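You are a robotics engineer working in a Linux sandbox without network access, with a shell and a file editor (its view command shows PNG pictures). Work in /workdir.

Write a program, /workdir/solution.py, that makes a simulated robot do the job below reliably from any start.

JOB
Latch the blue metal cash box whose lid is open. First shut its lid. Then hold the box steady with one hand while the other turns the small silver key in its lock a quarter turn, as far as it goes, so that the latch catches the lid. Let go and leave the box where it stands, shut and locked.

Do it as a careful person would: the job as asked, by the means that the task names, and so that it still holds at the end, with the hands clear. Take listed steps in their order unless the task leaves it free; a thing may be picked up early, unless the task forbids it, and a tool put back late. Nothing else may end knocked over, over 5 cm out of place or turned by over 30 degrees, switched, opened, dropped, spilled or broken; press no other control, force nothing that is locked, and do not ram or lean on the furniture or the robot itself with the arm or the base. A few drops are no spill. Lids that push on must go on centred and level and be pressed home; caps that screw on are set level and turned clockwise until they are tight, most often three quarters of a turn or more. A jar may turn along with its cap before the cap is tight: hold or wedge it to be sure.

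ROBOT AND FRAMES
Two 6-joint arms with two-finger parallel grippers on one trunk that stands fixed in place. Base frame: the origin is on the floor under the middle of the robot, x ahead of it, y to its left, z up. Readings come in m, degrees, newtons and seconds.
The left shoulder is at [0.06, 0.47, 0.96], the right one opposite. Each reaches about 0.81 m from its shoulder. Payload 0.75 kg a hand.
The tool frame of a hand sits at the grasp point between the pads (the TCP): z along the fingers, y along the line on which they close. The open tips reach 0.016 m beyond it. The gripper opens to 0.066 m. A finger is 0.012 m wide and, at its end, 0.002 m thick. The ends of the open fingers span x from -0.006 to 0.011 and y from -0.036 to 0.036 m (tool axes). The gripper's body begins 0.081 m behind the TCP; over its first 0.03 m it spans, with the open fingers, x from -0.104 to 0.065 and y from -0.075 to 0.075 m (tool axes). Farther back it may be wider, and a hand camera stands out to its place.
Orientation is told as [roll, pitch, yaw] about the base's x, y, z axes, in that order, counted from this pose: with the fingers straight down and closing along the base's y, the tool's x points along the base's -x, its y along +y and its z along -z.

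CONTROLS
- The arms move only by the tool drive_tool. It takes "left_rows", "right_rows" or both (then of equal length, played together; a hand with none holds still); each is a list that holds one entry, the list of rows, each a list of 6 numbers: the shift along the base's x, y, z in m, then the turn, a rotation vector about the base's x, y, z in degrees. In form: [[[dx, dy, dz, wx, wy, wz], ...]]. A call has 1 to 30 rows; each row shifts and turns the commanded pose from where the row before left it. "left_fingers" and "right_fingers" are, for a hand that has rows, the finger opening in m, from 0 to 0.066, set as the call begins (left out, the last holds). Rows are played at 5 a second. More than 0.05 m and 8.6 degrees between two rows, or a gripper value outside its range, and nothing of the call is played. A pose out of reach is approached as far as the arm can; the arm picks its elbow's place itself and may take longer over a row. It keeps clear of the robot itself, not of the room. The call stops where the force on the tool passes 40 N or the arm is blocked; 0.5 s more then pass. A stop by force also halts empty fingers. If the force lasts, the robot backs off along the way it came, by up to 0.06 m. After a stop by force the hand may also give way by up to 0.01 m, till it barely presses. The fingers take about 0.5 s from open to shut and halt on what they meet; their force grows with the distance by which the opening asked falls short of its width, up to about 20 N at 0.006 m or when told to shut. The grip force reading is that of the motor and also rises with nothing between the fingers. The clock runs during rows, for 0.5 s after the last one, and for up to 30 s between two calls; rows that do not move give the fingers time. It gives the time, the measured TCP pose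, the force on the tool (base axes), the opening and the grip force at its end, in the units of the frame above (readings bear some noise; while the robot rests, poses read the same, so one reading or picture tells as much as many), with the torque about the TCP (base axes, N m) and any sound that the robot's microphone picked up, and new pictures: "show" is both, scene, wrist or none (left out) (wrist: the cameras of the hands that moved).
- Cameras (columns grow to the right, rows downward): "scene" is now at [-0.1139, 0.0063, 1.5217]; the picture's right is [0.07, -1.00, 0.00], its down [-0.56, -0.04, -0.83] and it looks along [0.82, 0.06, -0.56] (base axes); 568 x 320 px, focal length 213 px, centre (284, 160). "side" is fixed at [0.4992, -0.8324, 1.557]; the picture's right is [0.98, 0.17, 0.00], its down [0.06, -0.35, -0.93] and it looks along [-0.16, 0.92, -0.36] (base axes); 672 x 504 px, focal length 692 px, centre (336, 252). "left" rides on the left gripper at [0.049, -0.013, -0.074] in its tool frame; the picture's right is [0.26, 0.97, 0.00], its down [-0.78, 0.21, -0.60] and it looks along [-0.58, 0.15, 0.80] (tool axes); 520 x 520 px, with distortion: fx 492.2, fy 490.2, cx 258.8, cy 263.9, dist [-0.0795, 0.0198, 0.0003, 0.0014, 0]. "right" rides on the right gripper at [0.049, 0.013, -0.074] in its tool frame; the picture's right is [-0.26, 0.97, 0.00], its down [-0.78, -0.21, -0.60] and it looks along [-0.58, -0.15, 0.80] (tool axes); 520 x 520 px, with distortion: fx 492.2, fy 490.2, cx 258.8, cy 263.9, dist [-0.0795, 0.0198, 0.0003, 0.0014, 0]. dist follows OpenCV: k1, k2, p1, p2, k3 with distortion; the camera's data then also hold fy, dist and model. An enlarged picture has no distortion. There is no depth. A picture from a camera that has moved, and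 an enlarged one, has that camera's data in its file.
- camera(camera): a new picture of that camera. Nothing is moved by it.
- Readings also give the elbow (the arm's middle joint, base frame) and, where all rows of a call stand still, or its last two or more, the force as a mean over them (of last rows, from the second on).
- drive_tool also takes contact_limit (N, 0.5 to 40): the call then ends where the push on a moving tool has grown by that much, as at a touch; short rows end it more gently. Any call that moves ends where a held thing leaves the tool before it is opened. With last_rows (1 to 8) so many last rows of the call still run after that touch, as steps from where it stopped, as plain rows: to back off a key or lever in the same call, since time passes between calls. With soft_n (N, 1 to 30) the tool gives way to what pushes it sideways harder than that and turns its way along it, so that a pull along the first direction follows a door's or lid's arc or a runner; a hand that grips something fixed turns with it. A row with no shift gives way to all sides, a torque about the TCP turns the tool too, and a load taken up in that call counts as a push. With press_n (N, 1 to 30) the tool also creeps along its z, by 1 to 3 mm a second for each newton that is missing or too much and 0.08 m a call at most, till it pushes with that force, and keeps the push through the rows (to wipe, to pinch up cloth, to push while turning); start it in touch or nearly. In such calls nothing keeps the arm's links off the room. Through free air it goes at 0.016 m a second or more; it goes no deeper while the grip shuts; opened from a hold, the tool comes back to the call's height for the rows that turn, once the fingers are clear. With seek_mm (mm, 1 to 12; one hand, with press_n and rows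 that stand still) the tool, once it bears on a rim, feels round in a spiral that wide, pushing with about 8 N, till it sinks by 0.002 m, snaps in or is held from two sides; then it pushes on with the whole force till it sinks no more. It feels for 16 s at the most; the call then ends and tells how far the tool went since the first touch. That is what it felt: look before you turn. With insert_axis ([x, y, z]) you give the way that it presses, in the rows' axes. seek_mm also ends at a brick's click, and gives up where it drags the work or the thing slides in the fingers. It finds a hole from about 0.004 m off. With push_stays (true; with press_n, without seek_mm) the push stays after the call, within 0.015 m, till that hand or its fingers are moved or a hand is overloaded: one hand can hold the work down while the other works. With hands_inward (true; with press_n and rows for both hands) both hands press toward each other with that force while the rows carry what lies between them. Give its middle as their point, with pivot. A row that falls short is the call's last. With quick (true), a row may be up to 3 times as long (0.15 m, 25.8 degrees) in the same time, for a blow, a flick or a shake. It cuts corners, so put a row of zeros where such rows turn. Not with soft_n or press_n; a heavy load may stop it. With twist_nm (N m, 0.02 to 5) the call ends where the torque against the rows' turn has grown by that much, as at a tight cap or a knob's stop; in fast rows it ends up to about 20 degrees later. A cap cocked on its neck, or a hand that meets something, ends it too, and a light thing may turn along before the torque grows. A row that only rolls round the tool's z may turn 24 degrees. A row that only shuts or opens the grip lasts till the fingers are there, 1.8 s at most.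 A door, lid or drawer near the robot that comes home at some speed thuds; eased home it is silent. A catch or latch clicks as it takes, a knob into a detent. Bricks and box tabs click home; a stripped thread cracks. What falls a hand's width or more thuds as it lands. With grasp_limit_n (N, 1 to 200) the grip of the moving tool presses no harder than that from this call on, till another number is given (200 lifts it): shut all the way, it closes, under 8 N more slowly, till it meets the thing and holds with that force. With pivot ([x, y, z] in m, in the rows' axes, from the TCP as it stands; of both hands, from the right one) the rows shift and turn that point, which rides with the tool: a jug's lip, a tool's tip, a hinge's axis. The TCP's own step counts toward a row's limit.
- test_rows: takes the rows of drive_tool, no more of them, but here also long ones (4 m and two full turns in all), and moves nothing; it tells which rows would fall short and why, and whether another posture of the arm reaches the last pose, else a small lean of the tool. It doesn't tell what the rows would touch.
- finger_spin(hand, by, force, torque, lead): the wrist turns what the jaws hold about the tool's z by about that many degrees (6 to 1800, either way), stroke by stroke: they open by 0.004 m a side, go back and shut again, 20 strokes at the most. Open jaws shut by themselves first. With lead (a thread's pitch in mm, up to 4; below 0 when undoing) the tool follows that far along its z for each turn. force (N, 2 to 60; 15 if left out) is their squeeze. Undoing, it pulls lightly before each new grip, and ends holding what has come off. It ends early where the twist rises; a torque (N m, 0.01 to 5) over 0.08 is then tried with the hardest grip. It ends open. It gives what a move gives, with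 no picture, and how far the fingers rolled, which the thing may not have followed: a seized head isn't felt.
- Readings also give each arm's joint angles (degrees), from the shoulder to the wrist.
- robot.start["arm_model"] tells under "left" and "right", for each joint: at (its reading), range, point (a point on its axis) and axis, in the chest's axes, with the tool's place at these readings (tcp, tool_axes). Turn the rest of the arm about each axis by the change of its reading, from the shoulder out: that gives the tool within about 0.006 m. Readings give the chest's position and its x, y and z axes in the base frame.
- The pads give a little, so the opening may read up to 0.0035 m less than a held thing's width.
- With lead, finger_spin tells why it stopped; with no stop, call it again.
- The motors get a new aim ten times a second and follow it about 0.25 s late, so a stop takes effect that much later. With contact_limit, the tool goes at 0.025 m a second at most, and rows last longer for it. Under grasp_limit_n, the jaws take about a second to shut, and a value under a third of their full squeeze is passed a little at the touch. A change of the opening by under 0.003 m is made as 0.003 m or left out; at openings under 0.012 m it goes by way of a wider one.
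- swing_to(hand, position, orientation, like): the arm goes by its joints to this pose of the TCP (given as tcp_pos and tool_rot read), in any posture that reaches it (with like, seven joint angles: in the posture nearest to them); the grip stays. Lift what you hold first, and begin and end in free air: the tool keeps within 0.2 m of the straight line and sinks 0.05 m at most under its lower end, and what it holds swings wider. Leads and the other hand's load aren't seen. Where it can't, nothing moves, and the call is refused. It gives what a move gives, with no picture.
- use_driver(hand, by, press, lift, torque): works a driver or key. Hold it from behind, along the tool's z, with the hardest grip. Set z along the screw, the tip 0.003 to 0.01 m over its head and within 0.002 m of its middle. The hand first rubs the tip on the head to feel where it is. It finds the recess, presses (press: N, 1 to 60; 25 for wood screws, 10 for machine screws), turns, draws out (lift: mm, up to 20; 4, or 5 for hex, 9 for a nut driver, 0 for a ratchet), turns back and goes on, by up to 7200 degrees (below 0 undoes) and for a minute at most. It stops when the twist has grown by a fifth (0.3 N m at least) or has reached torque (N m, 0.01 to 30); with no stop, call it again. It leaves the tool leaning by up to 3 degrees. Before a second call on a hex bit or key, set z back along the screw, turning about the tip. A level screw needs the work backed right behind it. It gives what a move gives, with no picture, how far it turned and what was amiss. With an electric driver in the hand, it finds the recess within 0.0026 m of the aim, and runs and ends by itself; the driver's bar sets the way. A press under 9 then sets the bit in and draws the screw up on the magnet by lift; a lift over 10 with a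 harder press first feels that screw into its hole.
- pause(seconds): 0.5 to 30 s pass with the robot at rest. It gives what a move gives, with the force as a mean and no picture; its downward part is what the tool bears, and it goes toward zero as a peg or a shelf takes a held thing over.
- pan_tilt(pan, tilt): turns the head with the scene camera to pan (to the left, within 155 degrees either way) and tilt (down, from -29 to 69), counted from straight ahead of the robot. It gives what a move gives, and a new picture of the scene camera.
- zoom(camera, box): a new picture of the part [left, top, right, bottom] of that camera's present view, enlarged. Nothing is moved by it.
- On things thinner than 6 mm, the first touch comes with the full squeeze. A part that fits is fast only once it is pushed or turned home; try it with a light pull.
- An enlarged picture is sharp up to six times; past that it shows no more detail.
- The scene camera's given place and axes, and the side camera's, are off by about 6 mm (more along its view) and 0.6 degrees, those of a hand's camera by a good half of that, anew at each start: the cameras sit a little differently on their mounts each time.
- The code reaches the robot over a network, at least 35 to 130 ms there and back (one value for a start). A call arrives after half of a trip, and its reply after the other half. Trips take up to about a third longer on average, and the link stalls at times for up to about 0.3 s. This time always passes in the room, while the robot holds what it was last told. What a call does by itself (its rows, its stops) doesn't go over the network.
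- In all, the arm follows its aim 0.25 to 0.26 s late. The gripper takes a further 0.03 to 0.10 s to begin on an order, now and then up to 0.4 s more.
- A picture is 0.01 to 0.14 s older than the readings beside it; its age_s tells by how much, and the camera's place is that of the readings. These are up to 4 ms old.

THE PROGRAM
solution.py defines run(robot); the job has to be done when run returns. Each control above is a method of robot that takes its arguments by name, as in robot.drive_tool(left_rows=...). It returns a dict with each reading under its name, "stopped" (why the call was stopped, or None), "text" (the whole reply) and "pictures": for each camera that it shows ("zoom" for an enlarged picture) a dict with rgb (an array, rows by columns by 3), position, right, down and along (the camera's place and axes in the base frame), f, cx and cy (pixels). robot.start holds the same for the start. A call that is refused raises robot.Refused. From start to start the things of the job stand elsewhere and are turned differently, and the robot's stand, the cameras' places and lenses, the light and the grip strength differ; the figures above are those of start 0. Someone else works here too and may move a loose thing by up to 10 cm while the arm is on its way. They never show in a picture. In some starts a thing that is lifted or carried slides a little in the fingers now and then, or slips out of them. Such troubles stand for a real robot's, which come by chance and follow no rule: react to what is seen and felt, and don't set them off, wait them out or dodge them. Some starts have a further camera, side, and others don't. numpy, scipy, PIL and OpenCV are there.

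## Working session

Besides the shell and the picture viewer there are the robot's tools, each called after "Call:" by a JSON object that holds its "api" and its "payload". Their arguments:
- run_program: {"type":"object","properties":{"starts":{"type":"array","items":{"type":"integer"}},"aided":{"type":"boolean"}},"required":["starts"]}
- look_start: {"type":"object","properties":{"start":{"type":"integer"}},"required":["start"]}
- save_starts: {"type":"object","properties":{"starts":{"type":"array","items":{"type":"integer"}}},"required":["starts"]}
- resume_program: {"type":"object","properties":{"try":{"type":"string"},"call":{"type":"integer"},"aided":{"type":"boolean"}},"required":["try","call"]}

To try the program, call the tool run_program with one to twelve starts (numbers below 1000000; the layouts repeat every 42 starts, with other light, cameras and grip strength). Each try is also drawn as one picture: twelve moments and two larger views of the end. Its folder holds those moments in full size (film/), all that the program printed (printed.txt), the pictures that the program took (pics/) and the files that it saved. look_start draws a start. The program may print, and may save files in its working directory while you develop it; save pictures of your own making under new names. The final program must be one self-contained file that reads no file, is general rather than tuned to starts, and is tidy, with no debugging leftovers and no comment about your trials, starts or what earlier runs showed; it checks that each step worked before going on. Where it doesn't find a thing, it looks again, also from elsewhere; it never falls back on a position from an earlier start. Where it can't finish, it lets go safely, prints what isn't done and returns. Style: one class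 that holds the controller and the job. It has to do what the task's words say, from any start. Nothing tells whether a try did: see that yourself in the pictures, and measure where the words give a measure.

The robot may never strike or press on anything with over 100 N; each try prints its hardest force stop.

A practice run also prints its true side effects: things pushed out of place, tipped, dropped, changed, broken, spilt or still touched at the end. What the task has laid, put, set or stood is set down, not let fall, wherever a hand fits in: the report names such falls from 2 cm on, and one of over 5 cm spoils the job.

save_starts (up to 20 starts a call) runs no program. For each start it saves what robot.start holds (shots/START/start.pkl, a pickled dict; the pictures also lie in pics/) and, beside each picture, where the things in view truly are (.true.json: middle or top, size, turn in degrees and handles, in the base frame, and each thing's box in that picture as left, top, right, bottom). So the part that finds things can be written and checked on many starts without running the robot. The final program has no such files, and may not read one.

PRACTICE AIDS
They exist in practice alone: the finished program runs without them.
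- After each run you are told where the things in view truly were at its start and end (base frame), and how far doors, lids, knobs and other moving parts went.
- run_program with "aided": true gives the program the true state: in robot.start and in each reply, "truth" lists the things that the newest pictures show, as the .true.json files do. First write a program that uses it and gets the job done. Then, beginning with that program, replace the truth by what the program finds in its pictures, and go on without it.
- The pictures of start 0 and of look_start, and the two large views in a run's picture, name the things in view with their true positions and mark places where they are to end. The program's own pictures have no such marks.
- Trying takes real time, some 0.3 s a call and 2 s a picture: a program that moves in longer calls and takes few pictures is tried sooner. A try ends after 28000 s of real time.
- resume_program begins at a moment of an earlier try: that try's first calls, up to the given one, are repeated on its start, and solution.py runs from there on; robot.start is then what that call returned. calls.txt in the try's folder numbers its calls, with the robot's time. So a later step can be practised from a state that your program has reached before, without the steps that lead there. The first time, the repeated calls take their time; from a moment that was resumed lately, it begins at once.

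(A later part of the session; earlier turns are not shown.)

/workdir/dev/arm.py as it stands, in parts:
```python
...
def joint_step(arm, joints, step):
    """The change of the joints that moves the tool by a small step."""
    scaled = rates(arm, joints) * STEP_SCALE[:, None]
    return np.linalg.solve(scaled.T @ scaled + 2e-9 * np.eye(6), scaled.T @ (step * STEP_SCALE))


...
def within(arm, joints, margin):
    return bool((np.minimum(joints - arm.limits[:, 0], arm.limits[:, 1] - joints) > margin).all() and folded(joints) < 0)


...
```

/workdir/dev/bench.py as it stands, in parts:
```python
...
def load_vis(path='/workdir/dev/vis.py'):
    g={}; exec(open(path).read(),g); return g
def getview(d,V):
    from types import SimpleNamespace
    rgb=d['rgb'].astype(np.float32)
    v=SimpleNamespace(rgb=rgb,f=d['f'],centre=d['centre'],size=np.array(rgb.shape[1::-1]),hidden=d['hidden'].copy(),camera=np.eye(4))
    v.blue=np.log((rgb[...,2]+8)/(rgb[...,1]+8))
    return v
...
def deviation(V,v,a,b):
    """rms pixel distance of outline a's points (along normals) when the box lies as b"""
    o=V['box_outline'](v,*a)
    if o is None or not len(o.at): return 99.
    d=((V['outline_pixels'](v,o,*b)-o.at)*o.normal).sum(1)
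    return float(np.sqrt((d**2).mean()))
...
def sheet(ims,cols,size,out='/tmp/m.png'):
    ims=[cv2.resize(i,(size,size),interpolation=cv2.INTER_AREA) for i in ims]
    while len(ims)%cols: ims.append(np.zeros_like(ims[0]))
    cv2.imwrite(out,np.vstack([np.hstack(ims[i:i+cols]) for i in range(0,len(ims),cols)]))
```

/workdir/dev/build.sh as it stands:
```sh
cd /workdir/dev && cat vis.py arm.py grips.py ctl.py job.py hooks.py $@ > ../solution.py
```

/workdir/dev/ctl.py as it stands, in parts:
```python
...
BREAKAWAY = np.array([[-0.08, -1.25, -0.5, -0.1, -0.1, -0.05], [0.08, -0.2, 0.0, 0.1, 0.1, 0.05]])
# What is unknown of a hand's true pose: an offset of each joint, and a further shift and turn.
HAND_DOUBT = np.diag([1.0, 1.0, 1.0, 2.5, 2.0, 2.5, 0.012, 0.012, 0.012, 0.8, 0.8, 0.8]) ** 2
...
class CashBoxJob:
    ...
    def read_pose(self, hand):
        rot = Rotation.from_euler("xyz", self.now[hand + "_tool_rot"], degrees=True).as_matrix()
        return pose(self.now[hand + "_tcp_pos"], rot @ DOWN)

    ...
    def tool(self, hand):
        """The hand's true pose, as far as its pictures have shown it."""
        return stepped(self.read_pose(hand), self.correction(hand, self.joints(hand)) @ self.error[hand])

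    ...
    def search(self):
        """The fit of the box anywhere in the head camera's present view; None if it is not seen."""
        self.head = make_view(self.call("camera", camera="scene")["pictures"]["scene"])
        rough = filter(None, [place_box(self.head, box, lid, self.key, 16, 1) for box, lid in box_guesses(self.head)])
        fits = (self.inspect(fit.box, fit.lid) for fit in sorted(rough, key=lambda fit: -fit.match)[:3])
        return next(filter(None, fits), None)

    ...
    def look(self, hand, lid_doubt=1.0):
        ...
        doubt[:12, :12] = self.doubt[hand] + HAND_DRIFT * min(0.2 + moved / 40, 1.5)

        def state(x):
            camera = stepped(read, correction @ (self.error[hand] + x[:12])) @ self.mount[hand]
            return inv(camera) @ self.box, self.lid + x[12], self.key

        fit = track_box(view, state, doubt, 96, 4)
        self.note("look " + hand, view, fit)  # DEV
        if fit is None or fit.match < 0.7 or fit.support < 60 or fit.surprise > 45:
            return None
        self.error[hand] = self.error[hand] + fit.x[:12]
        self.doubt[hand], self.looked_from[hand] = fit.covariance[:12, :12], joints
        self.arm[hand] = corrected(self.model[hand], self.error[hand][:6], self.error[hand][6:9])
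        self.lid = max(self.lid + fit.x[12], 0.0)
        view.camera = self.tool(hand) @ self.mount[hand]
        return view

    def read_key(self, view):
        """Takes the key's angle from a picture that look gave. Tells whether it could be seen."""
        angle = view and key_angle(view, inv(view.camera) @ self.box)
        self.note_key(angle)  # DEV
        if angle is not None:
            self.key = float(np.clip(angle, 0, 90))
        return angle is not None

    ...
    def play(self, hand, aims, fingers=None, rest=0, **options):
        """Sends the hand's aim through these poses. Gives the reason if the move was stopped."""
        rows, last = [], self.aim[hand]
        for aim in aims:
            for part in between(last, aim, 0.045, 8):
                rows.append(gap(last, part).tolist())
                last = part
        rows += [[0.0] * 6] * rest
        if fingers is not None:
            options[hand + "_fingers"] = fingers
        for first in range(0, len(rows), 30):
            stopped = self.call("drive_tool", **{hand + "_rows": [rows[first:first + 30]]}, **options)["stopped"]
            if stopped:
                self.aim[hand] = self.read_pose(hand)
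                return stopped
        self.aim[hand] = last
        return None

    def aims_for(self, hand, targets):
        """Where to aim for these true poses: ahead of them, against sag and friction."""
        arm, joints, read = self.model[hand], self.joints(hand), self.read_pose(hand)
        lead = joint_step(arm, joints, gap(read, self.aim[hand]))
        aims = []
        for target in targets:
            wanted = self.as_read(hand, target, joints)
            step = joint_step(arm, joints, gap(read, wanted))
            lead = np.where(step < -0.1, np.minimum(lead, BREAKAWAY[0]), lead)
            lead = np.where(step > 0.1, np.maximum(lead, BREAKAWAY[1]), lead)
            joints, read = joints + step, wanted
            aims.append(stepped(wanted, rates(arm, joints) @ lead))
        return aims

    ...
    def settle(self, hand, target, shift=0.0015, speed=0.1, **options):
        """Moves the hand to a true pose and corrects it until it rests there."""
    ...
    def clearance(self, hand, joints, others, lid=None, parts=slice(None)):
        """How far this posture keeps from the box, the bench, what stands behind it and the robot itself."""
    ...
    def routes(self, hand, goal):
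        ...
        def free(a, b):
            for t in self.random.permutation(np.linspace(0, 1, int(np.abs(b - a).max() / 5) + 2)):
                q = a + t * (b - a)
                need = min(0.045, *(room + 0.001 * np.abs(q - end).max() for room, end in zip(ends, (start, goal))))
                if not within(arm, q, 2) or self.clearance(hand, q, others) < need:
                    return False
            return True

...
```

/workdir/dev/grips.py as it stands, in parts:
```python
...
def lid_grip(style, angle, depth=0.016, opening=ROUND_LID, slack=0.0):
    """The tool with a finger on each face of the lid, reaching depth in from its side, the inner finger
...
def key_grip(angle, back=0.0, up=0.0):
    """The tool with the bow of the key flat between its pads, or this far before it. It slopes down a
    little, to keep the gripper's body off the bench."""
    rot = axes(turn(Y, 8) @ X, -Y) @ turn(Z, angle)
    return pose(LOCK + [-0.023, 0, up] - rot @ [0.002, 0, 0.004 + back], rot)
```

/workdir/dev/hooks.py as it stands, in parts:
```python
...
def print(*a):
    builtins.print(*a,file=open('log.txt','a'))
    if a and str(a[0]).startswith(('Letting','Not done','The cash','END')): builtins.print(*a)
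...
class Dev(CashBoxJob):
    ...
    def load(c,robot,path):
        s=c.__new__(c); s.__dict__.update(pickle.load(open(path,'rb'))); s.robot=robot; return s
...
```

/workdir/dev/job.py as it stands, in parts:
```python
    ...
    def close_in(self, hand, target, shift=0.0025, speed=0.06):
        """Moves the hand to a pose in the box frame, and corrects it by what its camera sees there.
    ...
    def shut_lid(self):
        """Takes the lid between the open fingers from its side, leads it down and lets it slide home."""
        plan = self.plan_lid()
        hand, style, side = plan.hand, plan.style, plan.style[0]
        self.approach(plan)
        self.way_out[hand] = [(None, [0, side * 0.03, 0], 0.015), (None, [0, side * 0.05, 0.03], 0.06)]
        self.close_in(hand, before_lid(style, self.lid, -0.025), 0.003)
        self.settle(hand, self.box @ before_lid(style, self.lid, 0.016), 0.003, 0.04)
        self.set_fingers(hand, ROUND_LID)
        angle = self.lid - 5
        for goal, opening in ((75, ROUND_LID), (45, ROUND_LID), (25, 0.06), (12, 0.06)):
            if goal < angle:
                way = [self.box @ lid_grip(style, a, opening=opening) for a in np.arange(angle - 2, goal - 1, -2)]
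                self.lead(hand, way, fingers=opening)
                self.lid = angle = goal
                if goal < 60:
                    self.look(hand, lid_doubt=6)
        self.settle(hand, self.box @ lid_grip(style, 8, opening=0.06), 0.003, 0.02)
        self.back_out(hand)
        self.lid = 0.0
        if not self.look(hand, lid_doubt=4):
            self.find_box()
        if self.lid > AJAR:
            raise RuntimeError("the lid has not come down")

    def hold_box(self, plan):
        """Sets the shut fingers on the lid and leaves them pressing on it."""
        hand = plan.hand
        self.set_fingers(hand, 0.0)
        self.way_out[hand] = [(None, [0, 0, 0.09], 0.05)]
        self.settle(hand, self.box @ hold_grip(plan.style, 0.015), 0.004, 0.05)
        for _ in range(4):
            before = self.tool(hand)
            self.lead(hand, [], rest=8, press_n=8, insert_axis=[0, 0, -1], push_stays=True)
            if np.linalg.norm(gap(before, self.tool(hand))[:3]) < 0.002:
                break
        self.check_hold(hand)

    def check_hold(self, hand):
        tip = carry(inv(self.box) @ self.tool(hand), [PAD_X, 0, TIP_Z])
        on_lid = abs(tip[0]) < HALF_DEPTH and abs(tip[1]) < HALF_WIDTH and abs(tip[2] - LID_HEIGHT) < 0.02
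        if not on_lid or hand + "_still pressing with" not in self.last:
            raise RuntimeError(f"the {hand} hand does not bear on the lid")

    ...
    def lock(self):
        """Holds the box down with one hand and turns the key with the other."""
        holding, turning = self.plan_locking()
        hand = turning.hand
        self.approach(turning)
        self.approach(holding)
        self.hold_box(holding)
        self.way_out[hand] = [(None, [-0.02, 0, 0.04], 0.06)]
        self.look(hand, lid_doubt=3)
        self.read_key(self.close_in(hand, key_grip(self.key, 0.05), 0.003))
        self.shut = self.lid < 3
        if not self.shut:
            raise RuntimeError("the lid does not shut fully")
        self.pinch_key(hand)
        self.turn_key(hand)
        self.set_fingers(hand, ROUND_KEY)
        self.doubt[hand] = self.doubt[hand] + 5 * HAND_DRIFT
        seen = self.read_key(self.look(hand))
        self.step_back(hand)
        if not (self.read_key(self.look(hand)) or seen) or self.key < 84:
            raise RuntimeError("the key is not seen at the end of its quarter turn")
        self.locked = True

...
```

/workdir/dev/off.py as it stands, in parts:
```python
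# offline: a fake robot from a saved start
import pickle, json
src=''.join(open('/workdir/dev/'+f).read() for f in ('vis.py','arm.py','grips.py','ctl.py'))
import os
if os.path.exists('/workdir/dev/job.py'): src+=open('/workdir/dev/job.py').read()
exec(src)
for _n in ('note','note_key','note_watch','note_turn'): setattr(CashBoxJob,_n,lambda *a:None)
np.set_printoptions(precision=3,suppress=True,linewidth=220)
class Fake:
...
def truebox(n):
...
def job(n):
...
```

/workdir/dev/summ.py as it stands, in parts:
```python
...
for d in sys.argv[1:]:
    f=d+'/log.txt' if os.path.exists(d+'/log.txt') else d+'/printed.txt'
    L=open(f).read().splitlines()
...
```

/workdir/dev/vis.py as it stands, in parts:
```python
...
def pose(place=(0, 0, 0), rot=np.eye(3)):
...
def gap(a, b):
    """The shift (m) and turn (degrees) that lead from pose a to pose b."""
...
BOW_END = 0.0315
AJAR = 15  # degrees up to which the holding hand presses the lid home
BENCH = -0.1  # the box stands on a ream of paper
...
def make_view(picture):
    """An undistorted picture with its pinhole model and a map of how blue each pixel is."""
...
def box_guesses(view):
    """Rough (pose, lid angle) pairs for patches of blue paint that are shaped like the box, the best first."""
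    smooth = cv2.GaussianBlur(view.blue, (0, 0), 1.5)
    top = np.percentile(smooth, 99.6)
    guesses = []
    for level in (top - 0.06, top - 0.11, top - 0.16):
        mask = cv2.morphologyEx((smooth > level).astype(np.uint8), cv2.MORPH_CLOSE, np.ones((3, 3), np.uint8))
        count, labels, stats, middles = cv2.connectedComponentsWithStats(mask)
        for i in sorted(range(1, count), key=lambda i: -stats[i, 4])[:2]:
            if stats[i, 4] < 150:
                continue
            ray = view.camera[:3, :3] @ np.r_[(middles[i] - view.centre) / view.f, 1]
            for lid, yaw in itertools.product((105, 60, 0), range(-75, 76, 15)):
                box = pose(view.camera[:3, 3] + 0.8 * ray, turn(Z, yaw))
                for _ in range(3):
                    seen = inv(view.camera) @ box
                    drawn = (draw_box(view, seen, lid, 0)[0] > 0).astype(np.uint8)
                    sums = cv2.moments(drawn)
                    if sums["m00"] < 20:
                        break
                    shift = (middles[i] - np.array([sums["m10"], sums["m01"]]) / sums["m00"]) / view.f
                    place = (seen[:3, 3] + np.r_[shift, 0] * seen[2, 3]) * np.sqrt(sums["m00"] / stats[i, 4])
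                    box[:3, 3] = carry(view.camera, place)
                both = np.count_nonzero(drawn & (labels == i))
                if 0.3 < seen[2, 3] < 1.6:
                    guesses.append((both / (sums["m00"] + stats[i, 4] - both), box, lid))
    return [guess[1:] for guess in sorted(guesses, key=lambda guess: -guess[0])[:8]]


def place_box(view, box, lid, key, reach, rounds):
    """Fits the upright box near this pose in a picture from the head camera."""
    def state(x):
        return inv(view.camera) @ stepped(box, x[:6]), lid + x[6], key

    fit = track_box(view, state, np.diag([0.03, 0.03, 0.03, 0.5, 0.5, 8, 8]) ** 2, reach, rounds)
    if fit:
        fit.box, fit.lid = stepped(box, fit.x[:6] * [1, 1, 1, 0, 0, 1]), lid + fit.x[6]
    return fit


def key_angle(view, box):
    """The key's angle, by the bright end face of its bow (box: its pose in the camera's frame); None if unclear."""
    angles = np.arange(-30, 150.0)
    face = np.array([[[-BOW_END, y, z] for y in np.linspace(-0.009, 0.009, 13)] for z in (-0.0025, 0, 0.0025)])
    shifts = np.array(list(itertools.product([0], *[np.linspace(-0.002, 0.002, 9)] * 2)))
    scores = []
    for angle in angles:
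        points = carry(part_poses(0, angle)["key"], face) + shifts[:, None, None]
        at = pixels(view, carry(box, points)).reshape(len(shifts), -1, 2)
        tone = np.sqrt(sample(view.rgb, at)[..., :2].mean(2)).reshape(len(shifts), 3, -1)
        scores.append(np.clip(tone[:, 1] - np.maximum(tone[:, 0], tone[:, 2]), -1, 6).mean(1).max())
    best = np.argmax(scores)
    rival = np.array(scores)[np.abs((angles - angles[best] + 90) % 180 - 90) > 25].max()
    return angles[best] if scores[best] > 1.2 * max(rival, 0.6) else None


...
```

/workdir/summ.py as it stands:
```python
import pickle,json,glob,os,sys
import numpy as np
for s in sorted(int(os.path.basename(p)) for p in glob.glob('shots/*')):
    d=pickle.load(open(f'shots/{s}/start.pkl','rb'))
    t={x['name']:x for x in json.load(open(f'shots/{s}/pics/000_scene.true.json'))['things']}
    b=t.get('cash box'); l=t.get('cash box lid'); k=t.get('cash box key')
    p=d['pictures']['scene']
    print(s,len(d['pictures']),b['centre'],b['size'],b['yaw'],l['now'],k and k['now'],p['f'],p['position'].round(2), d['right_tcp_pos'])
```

View /tmp/m.png

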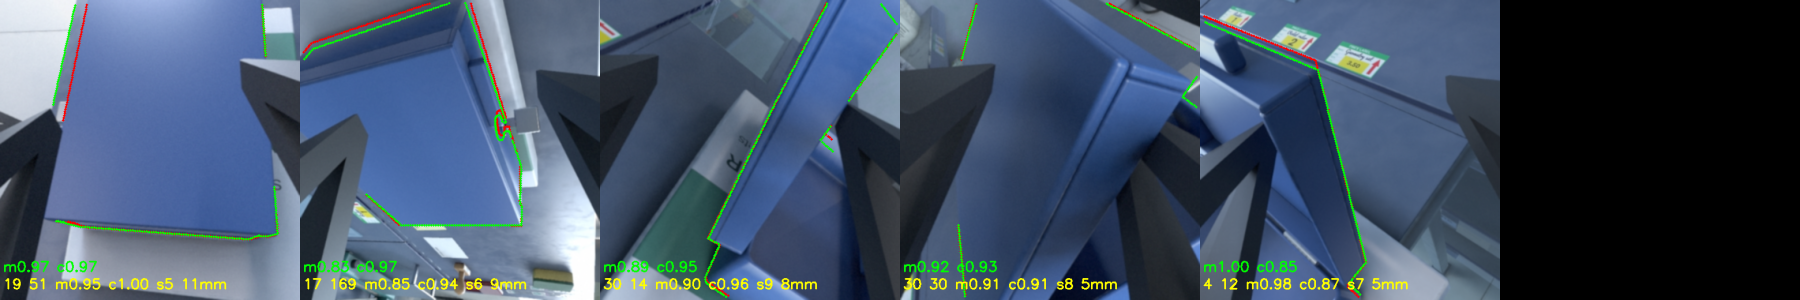

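```bash
cd /workdir/dev; cat > t31.py <<'E'
from off import *
import glob,time,sys
from multiprocessing import Pool
cv2.setNumThreads(1)
MM=np.array([1e3,1e3,1e3,1,1,1])
def work(s):
    d=pickle.load(open(f'../shots/{s}/start.pkl','rb')); B=truebox(s)
    t0=time.time(); v=make_view(d['pictures']['scene']); G=box_guesses(v)
    fs=sorted(filter(None,[place_box(v,b,l,0,16,1) for b,l in G]),key=lambda f:-f.match-f.cover)
    e=[np.linalg.norm(gap(B,f.box)[:3]) for f in fs[:3]]
    f=fs[0]
    return s,(gap(B,f.box)*MM).round(1)[[0,1,2,5]],round(f.lid,1),round(f.match,2),round(f.cover,2),np.round(e,3),round(time.time()-t0,1)
R=Pool(2).map(work,sorted(int(p.split('/')[-1]) for p in glob.glob('../shots/*')))
for r in R:
    if r[5][0]>0.03 or abs(r[1][3])>4 or abs(r[2]-105)>10 or r[3]<.8: print(*r)
print(len(R),'max err',np.abs([r[1] for r in R]).max(0),'t',np.mean([r[-1] for r in R]))
E
cat > t32.py <<'E'
from bench import *
from multiprocessing import Pool
cv2.setNumThreads(1)
V=load_vis()
def work(f):
    d=pickle.load(open(f,'rb'))
    if d['what']!='place' or d['match']<.8 or 'lid' not in d['truth']: return None
    v=getview(d,V); box,lid,key=d['state']; rng=np.random.default_rng(d['n'])
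    if len(V['box_outline'](v,*d['state']).at)<90: return None
    sd=np.array([0.03,0.03,0.03,0.5,0.5,8,8])
    def mk(box,lid):
        return lambda x:(box@V['pose'](x[:3],cv2.Rodrigues(np.radians(x[3:6]))[0]),lid+x[6],key)
    p=mk(box,lid)(rng.normal(size=7)*sd*.6); st=mk(p[0],max(p[1],0))
    fit=V['track_box'](v,st,np.diag(sd)**2,48,2)
    if fit is None: return f,99,99,0,0,0
    s=st(fit.x)
    return f,deviation(V,v,d['state'],s),np.linalg.norm(s[0][:3,3]-box[:3,3])*1e3,fit.match,s[1]-d['truth']['lid'],lid-d['truth']['lid']
R=[r for r in Pool(2).map(work,sorted(glob.glob('/workdir/runs/01[4-9]_*/fit_*.pkl')),8) if r]
A=np.array([r[1:] for r in R]); np.set_printoptions(precision=2,suppress=True)
print(len(R)); print(np.percentile(A,[0,1,10,50,90,99,100],axis=0))
for r in R:
    if r[1]>2.5: print(r[0][14:],np.array(r[1:]))
E
export OMP_NUM_THREADS=1 OPENBLAS_NUM_THREADS=1; python3 t31.py; python3 t32.py
```

```text
1 [ 22.8  -1.2 -23.1  -1.7] 105.7 0.98 0.96 [0.033 0.027 0.026] 2.2
4 [ 22.2 -17.6 -23.3   1.8] 105.1 0.93 0.95 [0.037 0.035 0.036] 2.3
6 [ 26.8  -5.  -20.9   0.8] 109.1 0.96 0.67 [0.034 0.037 0.031] 2.3
19 [ 27.3  -7.9 -24.2  -2.4] 103.5 0.92 0.85 [0.037 0.06  0.1  ] 2.3
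20 [ 26.3  -4.9 -27.9   1.2] 105.9 0.9 0.94 [0.039 0.041 0.046] 2.3
24 [ 29.2   8.9 -24.7   1.4] 105.7 0.95 0.93 [0.039 0.038 0.034] 2.2
26 [ 32.9  -1.6 -20.2   0.6] 105.1 0.96 0.95 [0.039 0.04  0.063] 2.2
30 [ 32.6  -3.3 -31.6   0.5] 106.2 0.92 0.93 [0.046 0.033 0.044] 2.2
31 [ 25.8 -13.  -21.1  -0.9] 105.3 0.9 0.71 [0.036 0.025 0.073] 2.3
32 [ 31.2  -3.4 -18.4   0.4] 105.8 0.92 0.94 [0.036 0.034 0.045] 2.2
36 [ 34.9  -4.4 -28.1  -0.8] 105.9 0.94 0.96 [0.045 0.045 0.048] 2.2
40 [ 22.8  -7.4 -21.9  -0.3] 107.4 0.92 0.96 [0.032 0.032 0.037] 2.3
43 [ 31.3 -14.6 -25.8   0.5] 106.3 0.95 0.97 [0.043 0.04  0.036] 2.3
5002 [ 23.5 -12.7 -24.5   1.5] 104.9 0.96 0.95 [0.036 0.025 0.026] 2.3
5003 [ 35.1  -8.  -17.4   1.6] 104.7 0.93 0.94 [0.04  0.031 0.033] 2.4
50 max err [35.1 19.5 31.6  3.2] t 2.266
305
[[ 0.05  0.06  0.8  -2.38 -2.14]
 [ 0.06  0.09  0.86 -1.85 -1.59]
 [ 0.1   0.25  0.9  -1.09 -0.84]
 [ 0.21  1.18  0.94 -0.1  -0.2 ]
 [ 0.39  3.24  1.    4.55  4.19]
 [ 0.89  6.18  1.    7.83  6.5 ]
 [ 1.19  9.43  1.   12.75  8.43]]
```

```bash
cd /workdir/dev; cat > t23.py <<'E'
import pickle,glob,numpy as np,sys
np.set_printoptions(precision=2,suppress=True,linewidth=200)
R=[]
for f in sorted(glob.glob(sys.argv[1]+'/moves.pkl')):
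    with open(f,'rb') as h:
        while True:
            try: r=pickle.load(h); r['run']=f.split('/')[2]; R.append(r)
            except EOFError: break
free=[r for r in R if 'rest' in r['opts'] and r['rows'] and r['run']!='018_start30']
L=np.array([r['lead1'] for r in free]); print(len(L))
for q in (0,0.2,1,10,50,90,99,99.8,100): print(q,np.percentile(L,q,axis=0))
E
python3 t23.py '../runs/01[5-8]_*'
```

```text
388
0 [-0.44 -3.53 -2.1  -1.05 -0.8  -1.15]
0.2 [-0.44 -3.38 -1.82 -1.02 -0.79 -1.14]
1 [-0.34 -3.21 -1.6  -0.89 -0.74 -1.05]
10 [-0.21 -2.72 -0.93 -0.62 -0.46 -0.48]
50 [ 0.   -0.53 -0.53  0.02 -0.11 -0.05]
90 [ 0.26 -0.09  0.28  0.73  0.28  0.45]
99 [0.41 0.15 0.73 1.14 0.5  0.8 ]
99.8 [0.42 0.25 0.95 1.26 0.69 1.02]
100 [0.43 0.32 1.04 1.33 0.81 1.14]
```

```bash
cd /workdir/dev; python3 - <<'E'
def sub(f,*pairs):
    s=open(f).read()
    for a,b in pairs:
        assert s.count(a)==1,(f,a,s.count(a))
        s=s.replace(a,b)
    open(f,'w').write(s)
sub('vis.py',
("AJAR = 15 ","LID_STOP = 105  # degrees to which the lid opens\nAJAR = 15 "),
("[1, 1, 1, 0, 0, 1]), lid + fit.x[6]","[1, 1, 1, 0, 0, 1]), np.clip(lid + fit.x[6], 0, LID_STOP)"),
("itertools.product((105, 60, 0), range","itertools.product((LID_STOP, 60, 0), range"),
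("    return angles[best] if scores[best] > 1.2 * max(rival, 0.6) else None","    return angles[best] if scores[best] > 1.2 * max(rival, 0.6) and -15 < angles[best] < 102 else None"),
)
sub('ctl.py',
("# What is unknown of a hand's true pose","# The most that it needs in free air; more would only press on what is in the way.\nMOST_LEAD = np.array([[-0.6, -4.5, -2.5, -1.5, -1.2, -1.5], [0.6, 0.5, 1.2, 1.5, 1.2, 1.5]])\n# What is unknown of a hand's true pose"),
("        lead = joint_step(arm, joints, gap(read, self.aim[hand]))\n","        lead = np.clip(joint_step(arm, joints, gap(read, self.aim[hand])), *MOST_LEAD)\n"),
("key=lambda fit: -fit.match)[:3])","key=lambda fit: -fit.match - fit.cover)[:3])"),
("if fit is None or fit.match < 0.7 or fit.support < 60 or fit.surprise > 45:","if fit is None or fit.match < 0.75 or fit.support < 60 or fit.surprise > 45:"),
("if not within(arm, q, 2) or self.clearance(hand, q, others) < need:","if np.abs(q - start).max() > 10 and not within(arm, q, 2) or self.clearance(hand, q, others) < need:"),
)
sub('job.py',
("""        self.settle(hand, self.box @ lid_grip(style, 8, opening=0.06), 0.003, 0.02)
""","""        lowest = self.box @ lid_grip(style, 8, opening=0.06)
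        with contextlib.suppress(RuntimeError):
            self.settle(hand, lowest, 0.003, 0.02)
        if self.tool(hand)[2, 3] > lowest[2, 3] + 0.0025:  # the finger bears on the rim and would drag the box
            self.settle(hand, pose(0.006 * Z) @ self.tool(hand), 0.002, 0.02)
"""),
("""                break
        self.check_hold(hand)
""","""                break
        self.aim[hand] = self.read_pose(hand)
        self.check_hold(hand)
"""),
("""        self.read_key(self.close_in(hand, key_grip(self.key, 0.05), 0.003))
        self.shut = self.lid < 3
        if not self.shut:
            raise RuntimeError("the lid does not shut fully")
""","""        expected = self.key
        self.read_key(self.close_in(hand, key_grip(self.key, 0.05), 0.003))
        self.shut = self.lid < 3
        if not self.shut:
            raise RuntimeError("the lid does not shut fully")
        if abs(self.key - expected) > 20:
            raise RuntimeError("the key stands otherwise than expected")
"""),
)
E
sh build.sh
```

```text
(no output)
```

Call:
{"api": "run_program", "payload": {"starts": [30,32,33,34,35,36,37,38,39,40,41,12], "aided": true}}

```text
start 30: the program ran to its end; ended at 390 s after 232 calls; force stops 0; side effects: none; picture: runs/019_start30/film.png
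truly, at the start (base frame, m): cash box lid middle [0.574, 0.068, 1.092], turned to 105.0 degrees (shut 0.0, open 105.0); cash box middle [0.46, 0.069, 0.994], turned -90.0 degrees; cash box key middle [0.376, 0.073, 0.994], turned to 90.0 degrees (shut 0.0, open 90.0); sponge middle [0.4, 0.68, 0.936]; stock card middle [0.64, 0.53, 0.92], turned -90.0 degrees; pen test card middle [0.64, 0.36, 0.92], turned -87.0 degrees; unsealed ruler middle [0.44, 0.815, 0.921], turned -93.0 degrees; rubber stamp middle [0.64, 0.66, 0.959], turned -90.0 degrees
truly, at the end (base frame, m): cash box lid middle [0.458, 0.066, 1.037], turned to -0.0 degrees (shut 0.0, open 105.0); cash box middle [0.461, 0.068, 0.994], turned -90.0 degrees; cash box key middle [0.376, 0.072, 0.994], turned to 90.0 degrees (shut 0.0, open 90.0); sponge middle [0.4, 0.68, 0.936]; stock card middle [0.64, 0.53, 0.92], turned -90.0 degrees; pen test card middle [0.64, 0.36, 0.92], turned -87.0 degrees; unsealed ruler middle [0.44, 0.815, 0.921], turned -93.0 degrees; rubber stamp middle [0.64, 0.66, 0.959], turned -90.0 degrees
truly, parts that move: cash box lid turns from 0 (shut) to 105 (open) degrees: 105 at the start, -0 to 105 on the way, -0 at the end; cash box key turns from 0 (shut) to 90 (open) degrees: 90 at the start, 90 to 90 on the way, 90 at the end; hang flap turns from 0 (shut) to 150 (open) degrees: -1.8 at the start, -1.8 to -1.8 on the way, -1.8 at the end
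Letting go, as the key stands otherwise than expected.
Letting go, as the key stands otherwise than expected.
Letting go, as the key stands otherwise than expected.
Letting go, as the key stands otherwise than expected.
Letting go, as the key stands otherwise than expected.
Letting go, as the key stands otherwise than expected.
Not done: the box is not locked.
END 232 390.4 {'lid': -0.0, 'box': [0.461, 0.068, 0.994, -90.0], 'key': 90.0}

start 32: the program ran to its end; ended at 151 s after 84 calls; force stops 0; side effects: none; picture: runs/019_start32/film.png
truly, at the start (base frame, m): cash box lid middle [0.599, -0.001, 1.092], turned to 105.0 degrees (shut 0.0, open 105.0); cash box middle [0.485, 0.0, 0.994], turned -90.0 degrees; cash box key middle [0.401, 0.004, 0.994], turned to 90.0 degrees (shut 0.0, open 90.0); sponge middle [0.5, 0.78, 0.936]
truly, at the end (base frame, m): cash box lid middle [0.486, 0.003, 1.037], turned to -0.0 degrees (shut 0.0, open 105.0); cash box middle [0.488, 0.004, 0.994], turned -90.0 degrees; cash box key middle [0.404, 0.006, 1.0], turned to 0.0 degrees (shut 0.0, open 90.0); sponge middle [0.5, 0.78, 0.936]
truly, parts that move: cash box lid turns from 0 (shut) to 105 (open) degrees: 105 at the start, -0 to 105 on the way, -0 at the end; cash box key turns from 0 (shut) to 90 (open) degrees: 90 at the start, -0 to 90 on the way, 0 at the end
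The cash box is shut and locked.
END 84 147.8 {'lid': -0.0, 'box': [0.488, 0.004, 0.994, -90.0], 'key': 0.0}

start 33: the program ran to its end; ended at 150 s after 85 calls; force stops 0; side effects: none; picture: runs/019_start33/film.png
truly, at the start (base frame, m): cash box lid middle [0.574, 0.133, 1.092], turned to 105.0 degrees (shut 0.0, open 105.0); cash box middle [0.46, 0.134, 0.994], turned -90.0 degrees; cash box key middle [0.376, 0.138, 0.994], turned to 90.0 degrees (shut 0.0, open 90.0); sponge middle [0.4, 0.78, 0.936]; pen test card middle [0.64, 0.46, 0.92], turned -87.0 degrees; paper ream middle [0.48, 0.134, 0.944], turned 0.0 degrees; stock card middle [0.64, 0.63, 0.92], turned -90.0 degrees
truly, at the end (base frame, m): cash box lid middle [0.459, 0.131, 1.037], turned to -0.0 degrees (shut 0.0, open 105.0); cash box middle [0.461, 0.133, 0.994], turned -90.0 degrees; cash box key middle [0.377, 0.135, 1.0], turned to 0.0 degrees (shut 0.0, open 90.0); sponge middle [0.4, 0.78, 0.936]; pen test card middle [0.64, 0.46, 0.92], turned -87.0 degrees; paper ream middle [0.48, 0.134, 0.944], turned 0.0 degrees; stock card middle [0.64, 0.63, 0.92], turned -90.0 degrees
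truly, parts that move: cash box lid turns from 0 (shut) to 105 (open) degrees: 105 at the start, -0 to 105 on the way, -0 at the end; cash box key turns from 0 (shut) to 90 (open) degrees: 90 at the start, -0 to 90 on the way, 0 at the end
The cash box is shut and locked.
END 85 147.2 {'lid': -0.0, 'box': [0.461, 0.133, 0.994, -90.0], 'key': 0.0}

start 34: the program ran to its end; ended at 149 s after 84 calls; force stops 0; side effects: none; picture: runs/019_start34/film.png
truly, at the start (base frame, m): cash box lid middle [0.524, 0.098, 1.092], turned to 105.0 degrees (shut 0.0, open 105.0); cash box middle [0.41, 0.099, 0.994], turned -90.0 degrees; cash box key middle [0.326, 0.103, 0.994], turned to 90.0 degrees (shut 0.0, open 90.0); pen test card middle [0.59, 0.61, 0.92], turned -87.0 degrees
truly, at the end (base frame, m): cash box lid middle [0.408, 0.095, 1.037], turned to -0.0 degrees (shut 0.0, open 105.0); cash box middle [0.411, 0.096, 0.994], turned -90.0 degrees; cash box key middle [0.327, 0.098, 1.0], turned to 0.0 degrees (shut 0.0, open 90.0); pen test card middle [0.59, 0.61, 0.92], turned -87.0 degrees; paper ream middle [0.43, 0.099, 0.944], turned 0.0 degrees
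truly, parts that move: cash box lid turns from 0 (shut) to 105 (open) degrees: 105 at the start, -0 to 105 on the way, -0 at the end; cash box key turns from 0 (shut) to 90 (open) degrees: 90 at the start, -0 to 90 on the way, 0 at the end; hang flap turns from 0 (shut) to 150 (open) degrees: -1.8 at the start, -1.8 to -1.8 on the way, -1.8 at the end; pen button slides from 0 (shut) to 7 (open) mm: -0 at the start, -0 to -0 on the way, -0 at the end
The cash box is shut and locked.
END 84 145.7 {'lid': -0.0, 'box': [0.411, 0.096, 0.994, -90.0], 'key': 0.0}

start 35: the program ran to its end; ended at 144 s after 81 calls; force stops 0; side effects: none; picture: runs/019_start35/film.png
truly, at the start (base frame, m): cash box lid middle [0.578, -0.051, 1.092], turned to 105.0 degrees (shut 0.0, open 105.0); cash box middle [0.464, -0.05, 0.994], turned -90.0 degrees; cash box key middle [0.38, -0.046, 0.994], turned to 90.0 degrees (shut 0.0, open 90.0); sponge middle [0.35, 0.73, 0.936]; pen test card middle [0.59, 0.41, 0.92], turned -87.0 degrees; stock card middle [0.59, 0.58, 0.92], turned -90.0 degrees; rubber stamp middle [0.59, 0.71, 0.959], turned -90.0 degrees
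truly, at the end (base frame, m): cash box lid middle [0.465, -0.048, 1.037], turned to -0.0 degrees (shut 0.0, open 105.0); cash box middle [0.467, -0.047, 0.994], turned -90.0 degrees; cash box key middle [0.383, -0.045, 1.0], turned to 0.0 degrees (shut 0.0, open 90.0); sponge middle [0.35, 0.73, 0.936]; pen test card middle [0.59, 0.41, 0.92], turned -87.0 degrees; stock card middle [0.59, 0.58, 0.92], turned -90.0 degrees; rubber stamp middle [0.59, 0.71, 0.959], turned -90.0 degrees
truly, parts that move: cash box lid turns from 0 (shut) to 105 (open) degrees: 105 at the start, -0 to 105 on the way, -0 at the end; cash box key turns from 0 (shut) to 90 (open) degrees: 90 at the start, -0 to 90 on the way, 0 at the end; pen button slides from 0 (shut) to 7 (open) mm: -0 at the start, -0 to -0 on the way, -0 at the end; hang flap turns from 0 (shut) to 150 (open) degrees: -1.8 at the start, -1.8 to -1.8 on the way, -1.8 at the end; pocket clip turns from 0 (shut) to 7 (open) degrees: -0 at the start, -0 to -0 on the way, -0 at the end
The cash box is shut and locked.
END 81 140.3 {'lid': -0.0, 'box': [0.467, -0.047, 0.994, -90.0], 'key': 0.0}

start 36: the program ran to its end; ended at 146 s after 82 calls; force stops 0; side effects: none; picture: runs/019_start36/film.png
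truly, at the start (base frame, m): cash box lid middle [0.574, 0.085, 1.092], turned to 105.0 degrees (shut 0.0, open 105.0); cash box middle [0.46, 0.086, 0.994], turned -90.0 degrees; cash box key middle [0.376, 0.09, 0.994], turned to 90.0 degrees (shut 0.0, open 90.0); sponge middle [0.4, 0.78, 0.936]; pen test card middle [0.64, 0.46, 0.92], turned -87.0 degrees; stock card middle [0.64, 0.63, 0.92], turned -90.0 degrees
truly, at the end (base frame, m): cash box lid middle [0.458, 0.085, 1.037], turned to -0.0 degrees (shut 0.0, open 105.0); cash box middle [0.46, 0.086, 0.994], turned -90.0 degrees; cash box key middle [0.376, 0.088, 1.0], turned to 0.0 degrees (shut 0.0, open 90.0); sponge middle [0.4, 0.78, 0.936]; pen test card middle [0.64, 0.46, 0.92], turned -87.0 degrees; stock card middle [0.64, 0.63, 0.92], turned -90.0 degrees
truly, parts that move: cash box lid turns from 0 (shut) to 105 (open) degrees: 105 at the start, -0 to 105 on the way, -0 at the end; cash box key turns from 0 (shut) to 90 (open) degrees: 90 at the start, -0 to 90 on the way, 0 at the end
The cash box is shut and locked.
END 82 142.9 {'lid': -0.0, 'box': [0.46, 0.086, 0.994, -90.0], 'key': 0.0}

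start 37: the program ran to its end; ended at 150 s after 87 calls; force stops 0; side effects: none; picture: runs/019_start37/film.png
truly, at the start (base frame, m): cash box lid middle [0.621, 0.149, 1.092], turned to 105.0 degrees (shut 0.0, open 105.0); cash box middle [0.507, 0.15, 0.994], turned -90.0 degrees; cash box key middle [0.423, 0.154, 0.994], turned to 90.0 degrees (shut 0.0, open 90.0); pen test card middle [0.59, 0.61, 0.92], turned -87.0 degrees; paper ream middle [0.527, 0.15, 0.944], turned 0.0 degrees
truly, at the end (base frame, m): cash box lid middle [0.504, 0.147, 1.037], turned to -0.0 degrees (shut 0.0, open 105.0); cash box middle [0.507, 0.149, 0.994], turned -90.0 degrees; cash box key middle [0.422, 0.15, 1.0], turned to 0.0 degrees (shut 0.0, open 90.0); pen test card middle [0.59, 0.61, 0.92], turned -87.0 degrees
truly, parts that move: cash box lid turns from 0 (shut) to 105 (open) degrees: 105 at the start, -0 to 105 on the way, -0 at the end; cash box key turns from 0 (shut) to 90 (open) degrees: 90 at the start, -0 to 90 on the way, 0 at the end; hang flap turns from 0 (shut) to 150 (open) degrees: -1.8 at the start, -1.8 to -1.8 on the way, -1.8 at the end; pen button slides from 0 (shut) to 7 (open) mm: -0 at the start, -0 to -0 on the way, -0 at the end
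The cash box is shut and locked.
END 87 147.3 {'lid': -0.0, 'box': [0.507, 0.149, 0.994, -90.0], 'key': 0.0}

start 38: the program ran to its end; ended at 153 s after 87 calls; force stops 0; side effects: none; picture: runs/019_start38/film.png
truly, at the start (base frame, m): cash box lid middle [0.574, 0.069, 1.092], turned to 105.0 degrees (shut 0.0, open 105.0); cash box middle [0.46, 0.07, 0.994], turned -90.0 degrees; cash box key middle [0.376, 0.074, 0.994], turned to 90.0 degrees (shut 0.0, open 90.0); sponge middle [0.4, 0.78, 0.936]; pen test card middle [0.64, 0.46, 0.92], turned -87.0 degrees; stock card middle [0.64, 0.63, 0.92], turned -90.0 degrees
truly, at the end (base frame, m): cash box lid middle [0.459, 0.068, 1.037], turned to -0.0 degrees (shut 0.0, open 105.0); cash box middle [0.462, 0.069, 0.994], turned -91.0 degrees; cash box key middle [0.378, 0.072, 1.0], turned to 0.0 degrees (shut 0.0, open 90.0); sponge middle [0.4, 0.78, 0.936]; pen test card middle [0.64, 0.46, 0.92], turned -87.0 degrees
truly, parts that move: cash box lid turns from 0 (shut) to 105 (open) degrees: 105 at the start, -0 to 105 on the way, -0 at the end; cash box key turns from 0 (shut) to 90 (open) degrees: 90 at the start, -0 to 90 on the way, 0 at the end
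The cash box is shut and locked.
END 87 149.6 {'lid': -0.0, 'box': [0.462, 0.069, 0.994, -91.0], 'key': 0.0}

start 39: the program ran to its end; ended at 146 s after 81 calls; force stops 0; side effects: none; picture: runs/019_start39/film.png
truly, at the start (base frame, m): cash box lid middle [0.612, 0.149, 1.092], turned to 105.0 degrees (shut 0.0, open 105.0); cash box middle [0.498, 0.15, 0.994], turned -90.0 degrees; cash box key middle [0.414, 0.154, 0.994], turned to 90.0 degrees (shut 0.0, open 90.0); pen test card middle [0.59, 0.61, 0.92], turned -87.0 degrees; paper ream middle [0.518, 0.15, 0.944], turned 0.0 degrees
truly, at the end (base frame, m): cash box lid middle [0.497, 0.146, 1.037], turned to -0.0 degrees (shut 0.0, open 105.0); cash box middle [0.499, 0.147, 0.994], turned -90.0 degrees; cash box key middle [0.415, 0.15, 1.0], turned to 0.0 degrees (shut 0.0, open 90.0); pen test card middle [0.59, 0.61, 0.92], turned -87.0 degrees; paper ream middle [0.518, 0.15, 0.944], turned 0.0 degrees
truly, parts that move: cash box lid turns from 0 (shut) to 105 (open) degrees: 105 at the start, -0 to 105 on the way, -0 at the end; cash box key turns from 0 (shut) to 90 (open) degrees: 90 at the start, -0 to 90 on the way, 0 at the end; hang flap turns from 0 (shut) to 150 (open) degrees: -1.8 at the start, -1.8 to -1.8 on the way, -1.8 at the end; pen button slides from 0 (shut) to 7 (open) mm: -0 at the start, -0 to -0 on the way, -0 at the end
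The cash box is shut and locked.
END 81 142.6 {'lid': -0.0, 'box': [0.499, 0.147, 0.994, -90.0], 'key': 0.0}

start 40: the program ran to its end; ended at 146 s after 83 calls; force stops 0; side effects: none; picture: runs/019_start40/film.png
truly, at the start (base frame, m): cash box lid middle [0.578, -0.051, 1.092], turned to 105.0 degrees (shut 0.0, open 105.0); cash box middle [0.464, -0.05, 0.994], turned -90.0 degrees; cash box key middle [0.38, -0.046, 0.994], turned to 90.0 degrees (shut 0.0, open 90.0); sponge middle [0.45, 0.73, 0.936]
truly, at the end (base frame, m): cash box lid middle [0.463, -0.05, 1.037], turned to -0.0 degrees (shut 0.0, open 105.0); cash box middle [0.465, -0.048, 0.994], turned -90.0 degrees; cash box key middle [0.381, -0.046, 1.0], turned to 0.0 degrees (shut 0.0, open 90.0); sponge middle [0.45, 0.73, 0.936]
truly, parts that move: cash box lid turns from 0 (shut) to 105 (open) degrees: 105 at the start, -0 to 105 on the way, -0 at the end; cash box key turns from 0 (shut) to 90 (open) degrees: 90 at the start, -0 to 90 on the way, 0 at the end
The cash box is shut and locked.
END 83 142.3 {'lid': -0.0, 'box': [0.465, -0.048, 0.994, -90.0], 'key': 0.0}

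start 41: the program ran to its end; ended at 156 s after 86 calls; force stops 0; side effects: none; picture: runs/019_start41/film.png
truly, at the start (base frame, m): cash box lid middle [0.578, -0.051, 1.092], turned to 105.0 degrees (shut 0.0, open 105.0); cash box middle [0.464, -0.05, 0.994], turned -90.0 degrees; cash box key middle [0.38, -0.046, 0.994], turned to 90.0 degrees (shut 0.0, open 90.0); sponge middle [0.45, 0.73, 0.936]
truly, at the end (base frame, m): cash box lid middle [0.463, -0.049, 1.037], turned to -0.0 degrees (shut 0.0, open 105.0); cash box middle [0.465, -0.047, 0.994], turned -91.0 degrees; cash box key middle [0.381, -0.044, 1.0], turned to 0.0 degrees (shut 0.0, open 90.0); sponge middle [0.45, 0.73, 0.936]
truly, parts that move: cash box lid turns from 0 (shut) to 105 (open) degrees: 105 at the start, -0 to 105 on the way, -0 at the end; cash box key turns from 0 (shut) to 90 (open) degrees: 90 at the start, -0 to 90 on the way, 0 at the end
The cash box is shut and locked.
END 86 152.4 {'lid': -0.0, 'box': [0.465, -0.047, 0.994, -91.0], 'key': 0.0}

start 12: the program ran to its end; ended at 145 s after 83 calls; force stops 0; side effects: none; picture: runs/019_start12/film.png
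truly, at the start (base frame, m): cash box lid middle [0.524, -0.061, 1.092], turned to 105.0 degrees (shut 0.0, open 105.0); cash box middle [0.41, -0.06, 0.994], turned -90.0 degrees; cash box key middle [0.326, -0.056, 0.994], turned to 90.0 degrees (shut 0.0, open 90.0); sponge middle [0.35, 0.63, 0.936]; stock card middle [0.59, 0.48, 0.92], turned -90.0 degrees; rubber stamp middle [0.59, 0.61, 0.959], turned -90.0 degrees; unsealed ruler middle [0.39, 0.765, 0.921], turned -93.0 degrees; pen test card middle [0.59, 0.31, 0.92], turned -87.0 degrees; unsealed ruler middle [0.39, 0.82, 0.921], turned -86.0 degrees
truly, at the end (base frame, m): cash box lid middle [0.409, -0.06, 1.037], turned to -0.0 degrees (shut 0.0, open 105.0); cash box middle [0.411, -0.058, 0.994], turned -90.0 degrees; cash box key middle [0.327, -0.056, 1.0], turned to 0.0 degrees (shut 0.0, open 90.0); sponge middle [0.35, 0.63, 0.936]; stock card middle [0.59, 0.48, 0.92], turned -90.0 degrees; rubber stamp middle [0.59, 0.61, 0.959], turned -90.0 degrees; unsealed ruler middle [0.39, 0.765, 0.921], turned -93.0 degrees; pen test card middle [0.59, 0.31, 0.92], turned -87.0 degrees; unsealed ruler middle [0.39, 0.82, 0.921], turned -86.0 degrees
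truly, parts that move: cash box lid turns from 0 (shut) to 105 (open) degrees: 105 at the start, -0 to 105 on the way, -0 at the end; cash box key turns from 0 (shut) to 90 (open) degrees: 90 at the start, -0 to 90 on the way, 0 at the end; hang flap turns from 0 (shut) to 150 (open) degrees: -1.8 at the start, -1.8 to -1.8 on the way, -1.8 at the end
The cash box is shut and locked.
END 83 141.8 {'lid': -0.0, 'box': [0.411, -0.058, 0.994, -90.0], 'key': 0.0}
```

```bash
cd /workdir/dev; python3 summ.py ../runs/019_* | cut -c1-200; grep -B1 -E "KEY" ../runs/019_start30/log.txt | cut -c1-170
cat > t33.py <<'E'
from bench import *
import re
V=load_vis()
ims=[]
for run in sys.argv[1:]:
    L=open(run+'/log.txt').read().splitlines()
    for i,l in enumerate(L):
        if l.strip().startswith('KEY'):
            n=int(L[i-1].split()[0]); d=pickle.load(open(f'{run}/fit_{n:03d}.pkl','rb')); v=getview(d,V)
            c=V['pixels'](v,V['carry'](d['state'][0],V['LOCK']+[-.015,0,0]))
            im=(255*(v.rgb[:,:,::-1]/255.).clip(0,1)**.75).astype(np.uint8)
            im=cv2.resize(cv2.getRectSubPix(im,(170,170),tuple(map(float,c))),(340,340),interpolation=cv2.INTER_CUBIC)
            cv2.putText(im,l.strip(),(5,330),0,.7,(0,255,255),2); ims.append(im)
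sheet(ims[:12],6,300)
E
python3 t33.py ../runs/019_start30 ../runs/018_start25 ../runs/019_start32
```

```text
019_start12 min place 0.90 watch max 1.0mm 0.7deg none 0 weak [] keys ['-1.0', '90.0', '90.0'] maxF 25
019_start30 min place 0.89 watch max 0.8mm 0.2deg none 0 weak [('82', 0.96, 75, 3.0), ('146', 0.95, 72, 2.0), ('217', 0.96, 82, 2.0)] keys ['93.0', '0.0', '93.0', '0.0', '94.0', '0.0'] maxF 26
     Letting go, as the key stands otherwise than expected.
     Letting go, as the key stands otherwise than expected.
     Letting go, as the key stands otherwise than expected.
     Letting go, as the key stands otherwise than expected.
     Letting go, as the key stands otherwise than expected.
     Letting go, as the key stands otherwise than expected.
     Not done: the box is not locked.
019_start32 min place 0.89 watch max 4.5mm 0.8deg none 0 weak [] keys ['-3.0', '90.0', '90.0'] maxF 27
019_start33 min place 0.90 watch max 2.0mm 0.2deg none 0 weak [] keys ['None', '89.0', '90.0'] maxF 20
019_start34 min place 0.89 watch max 4.1mm 0.5deg none 0 weak [] keys ['None', '90.0', '90.0'] maxF 27
019_start35 min place 0.88 watch max 2.1mm 1.5deg none 0 weak [] keys ['0.0', '90.0', '90.0'] maxF 23
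019_start36 min place 0.89 watch max 0.4mm 0.2deg none 0 weak [] keys ['-1.0', '90.0', '89.0'] maxF 21
019_start37 min place 0.95 watch max 2.3mm 0.7deg none 0 weak [] keys ['-1.0', '90.0', '89.0'] maxF 29
     settles [2, 1, 1, 1, 1, 5, 1]
019_start38 min place 0.85 watch max 1.9mm 0.7deg none 0 weak [] keys ['None', '90.0', '89.0'] maxF 23
019_start39 min place 0.89 watch max 3.5mm 0.5deg none 0 weak [] keys ['None', '89.0', '89.0'] maxF 21
019_start40 min place 0.92 watch max 2.6mm 0.5deg none 0 weak [] keys ['None', '89.0', '90.0'] maxF 21
019_start41 min place 0.88 watch max 2.5mm 0.4deg none 0 weak [] keys ['None', '90.0', '90.0'] maxF 23
     settles [2, 5, 1, 1, 1, 2, 1]
   53 look right 0.99 306 chi 1 cover 0.94 change [ 0.3  0.2 -1.5  0.1 -0.5  0.1] sd [0.8 0.4 0.4] lid 0.0 key 0.0 {'lid': -0.0, 'box': [0.46, 0.068, 0.994, -90.0], 'key'
   KEY 93.0 90.0
--
   84 look left 0.76 130 chi 2 cover 0.98 change [-1.7 -3.9 -4.2  0.2 -0.  -0.4] sd [2.3 1.5 2.4] lid -0.3 key 90.0 {'lid': -0.0, 'box': [0.46, 0.069, 0.994, -90.0], 'key
   KEY 0.0 90.0
--
   116 look right 0.96 285 chi 1 cover 0.94 change [ 0.  -0.4 -1.6  0.1 -0.6  0.1] sd [0.9 0.4 0.4] lid 0.0 key 0.0 {'lid': -0.0, 'box': [0.461, 0.068, 0.994, -90.0], 'ke
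   KEY 93.0 90.0
--
   152 look left 0.82 141 chi 0 cover 0.98 change [ 1.   0.2  0.3  0.1 -0.3 -0.1] sd [1.7 1.5 2.3] lid -0.3 key 90.0 {'lid': -0.0, 'box': [0.461, 0.068, 0.994, -90.0], 'k
   KEY 0.0 90.0
--
   187 look right 0.99 291 chi 1 cover 0.95 change [ 0.8  0.1 -1.8  0.2 -0.5  0.3] sd [0.8 0.4 0.4] lid -0.1 key 0.0 {'lid': -0.0, 'box': [0.461, 0.068, 0.994, -90.0], 'k
   KEY 94.0 90.0
--
   223 look left 0.83 188 chi 2 cover 0.98 change [ 3.9 -0.1  0.2  0.3 -0.7 -0.3] sd [1.4 0.8 2.2] lid -0.2 key 90.0 {'lid': -0.0, 'box': [0.461, 0.068, 0.994, -90.0], 'k
   KEY 0.0 90.0
```

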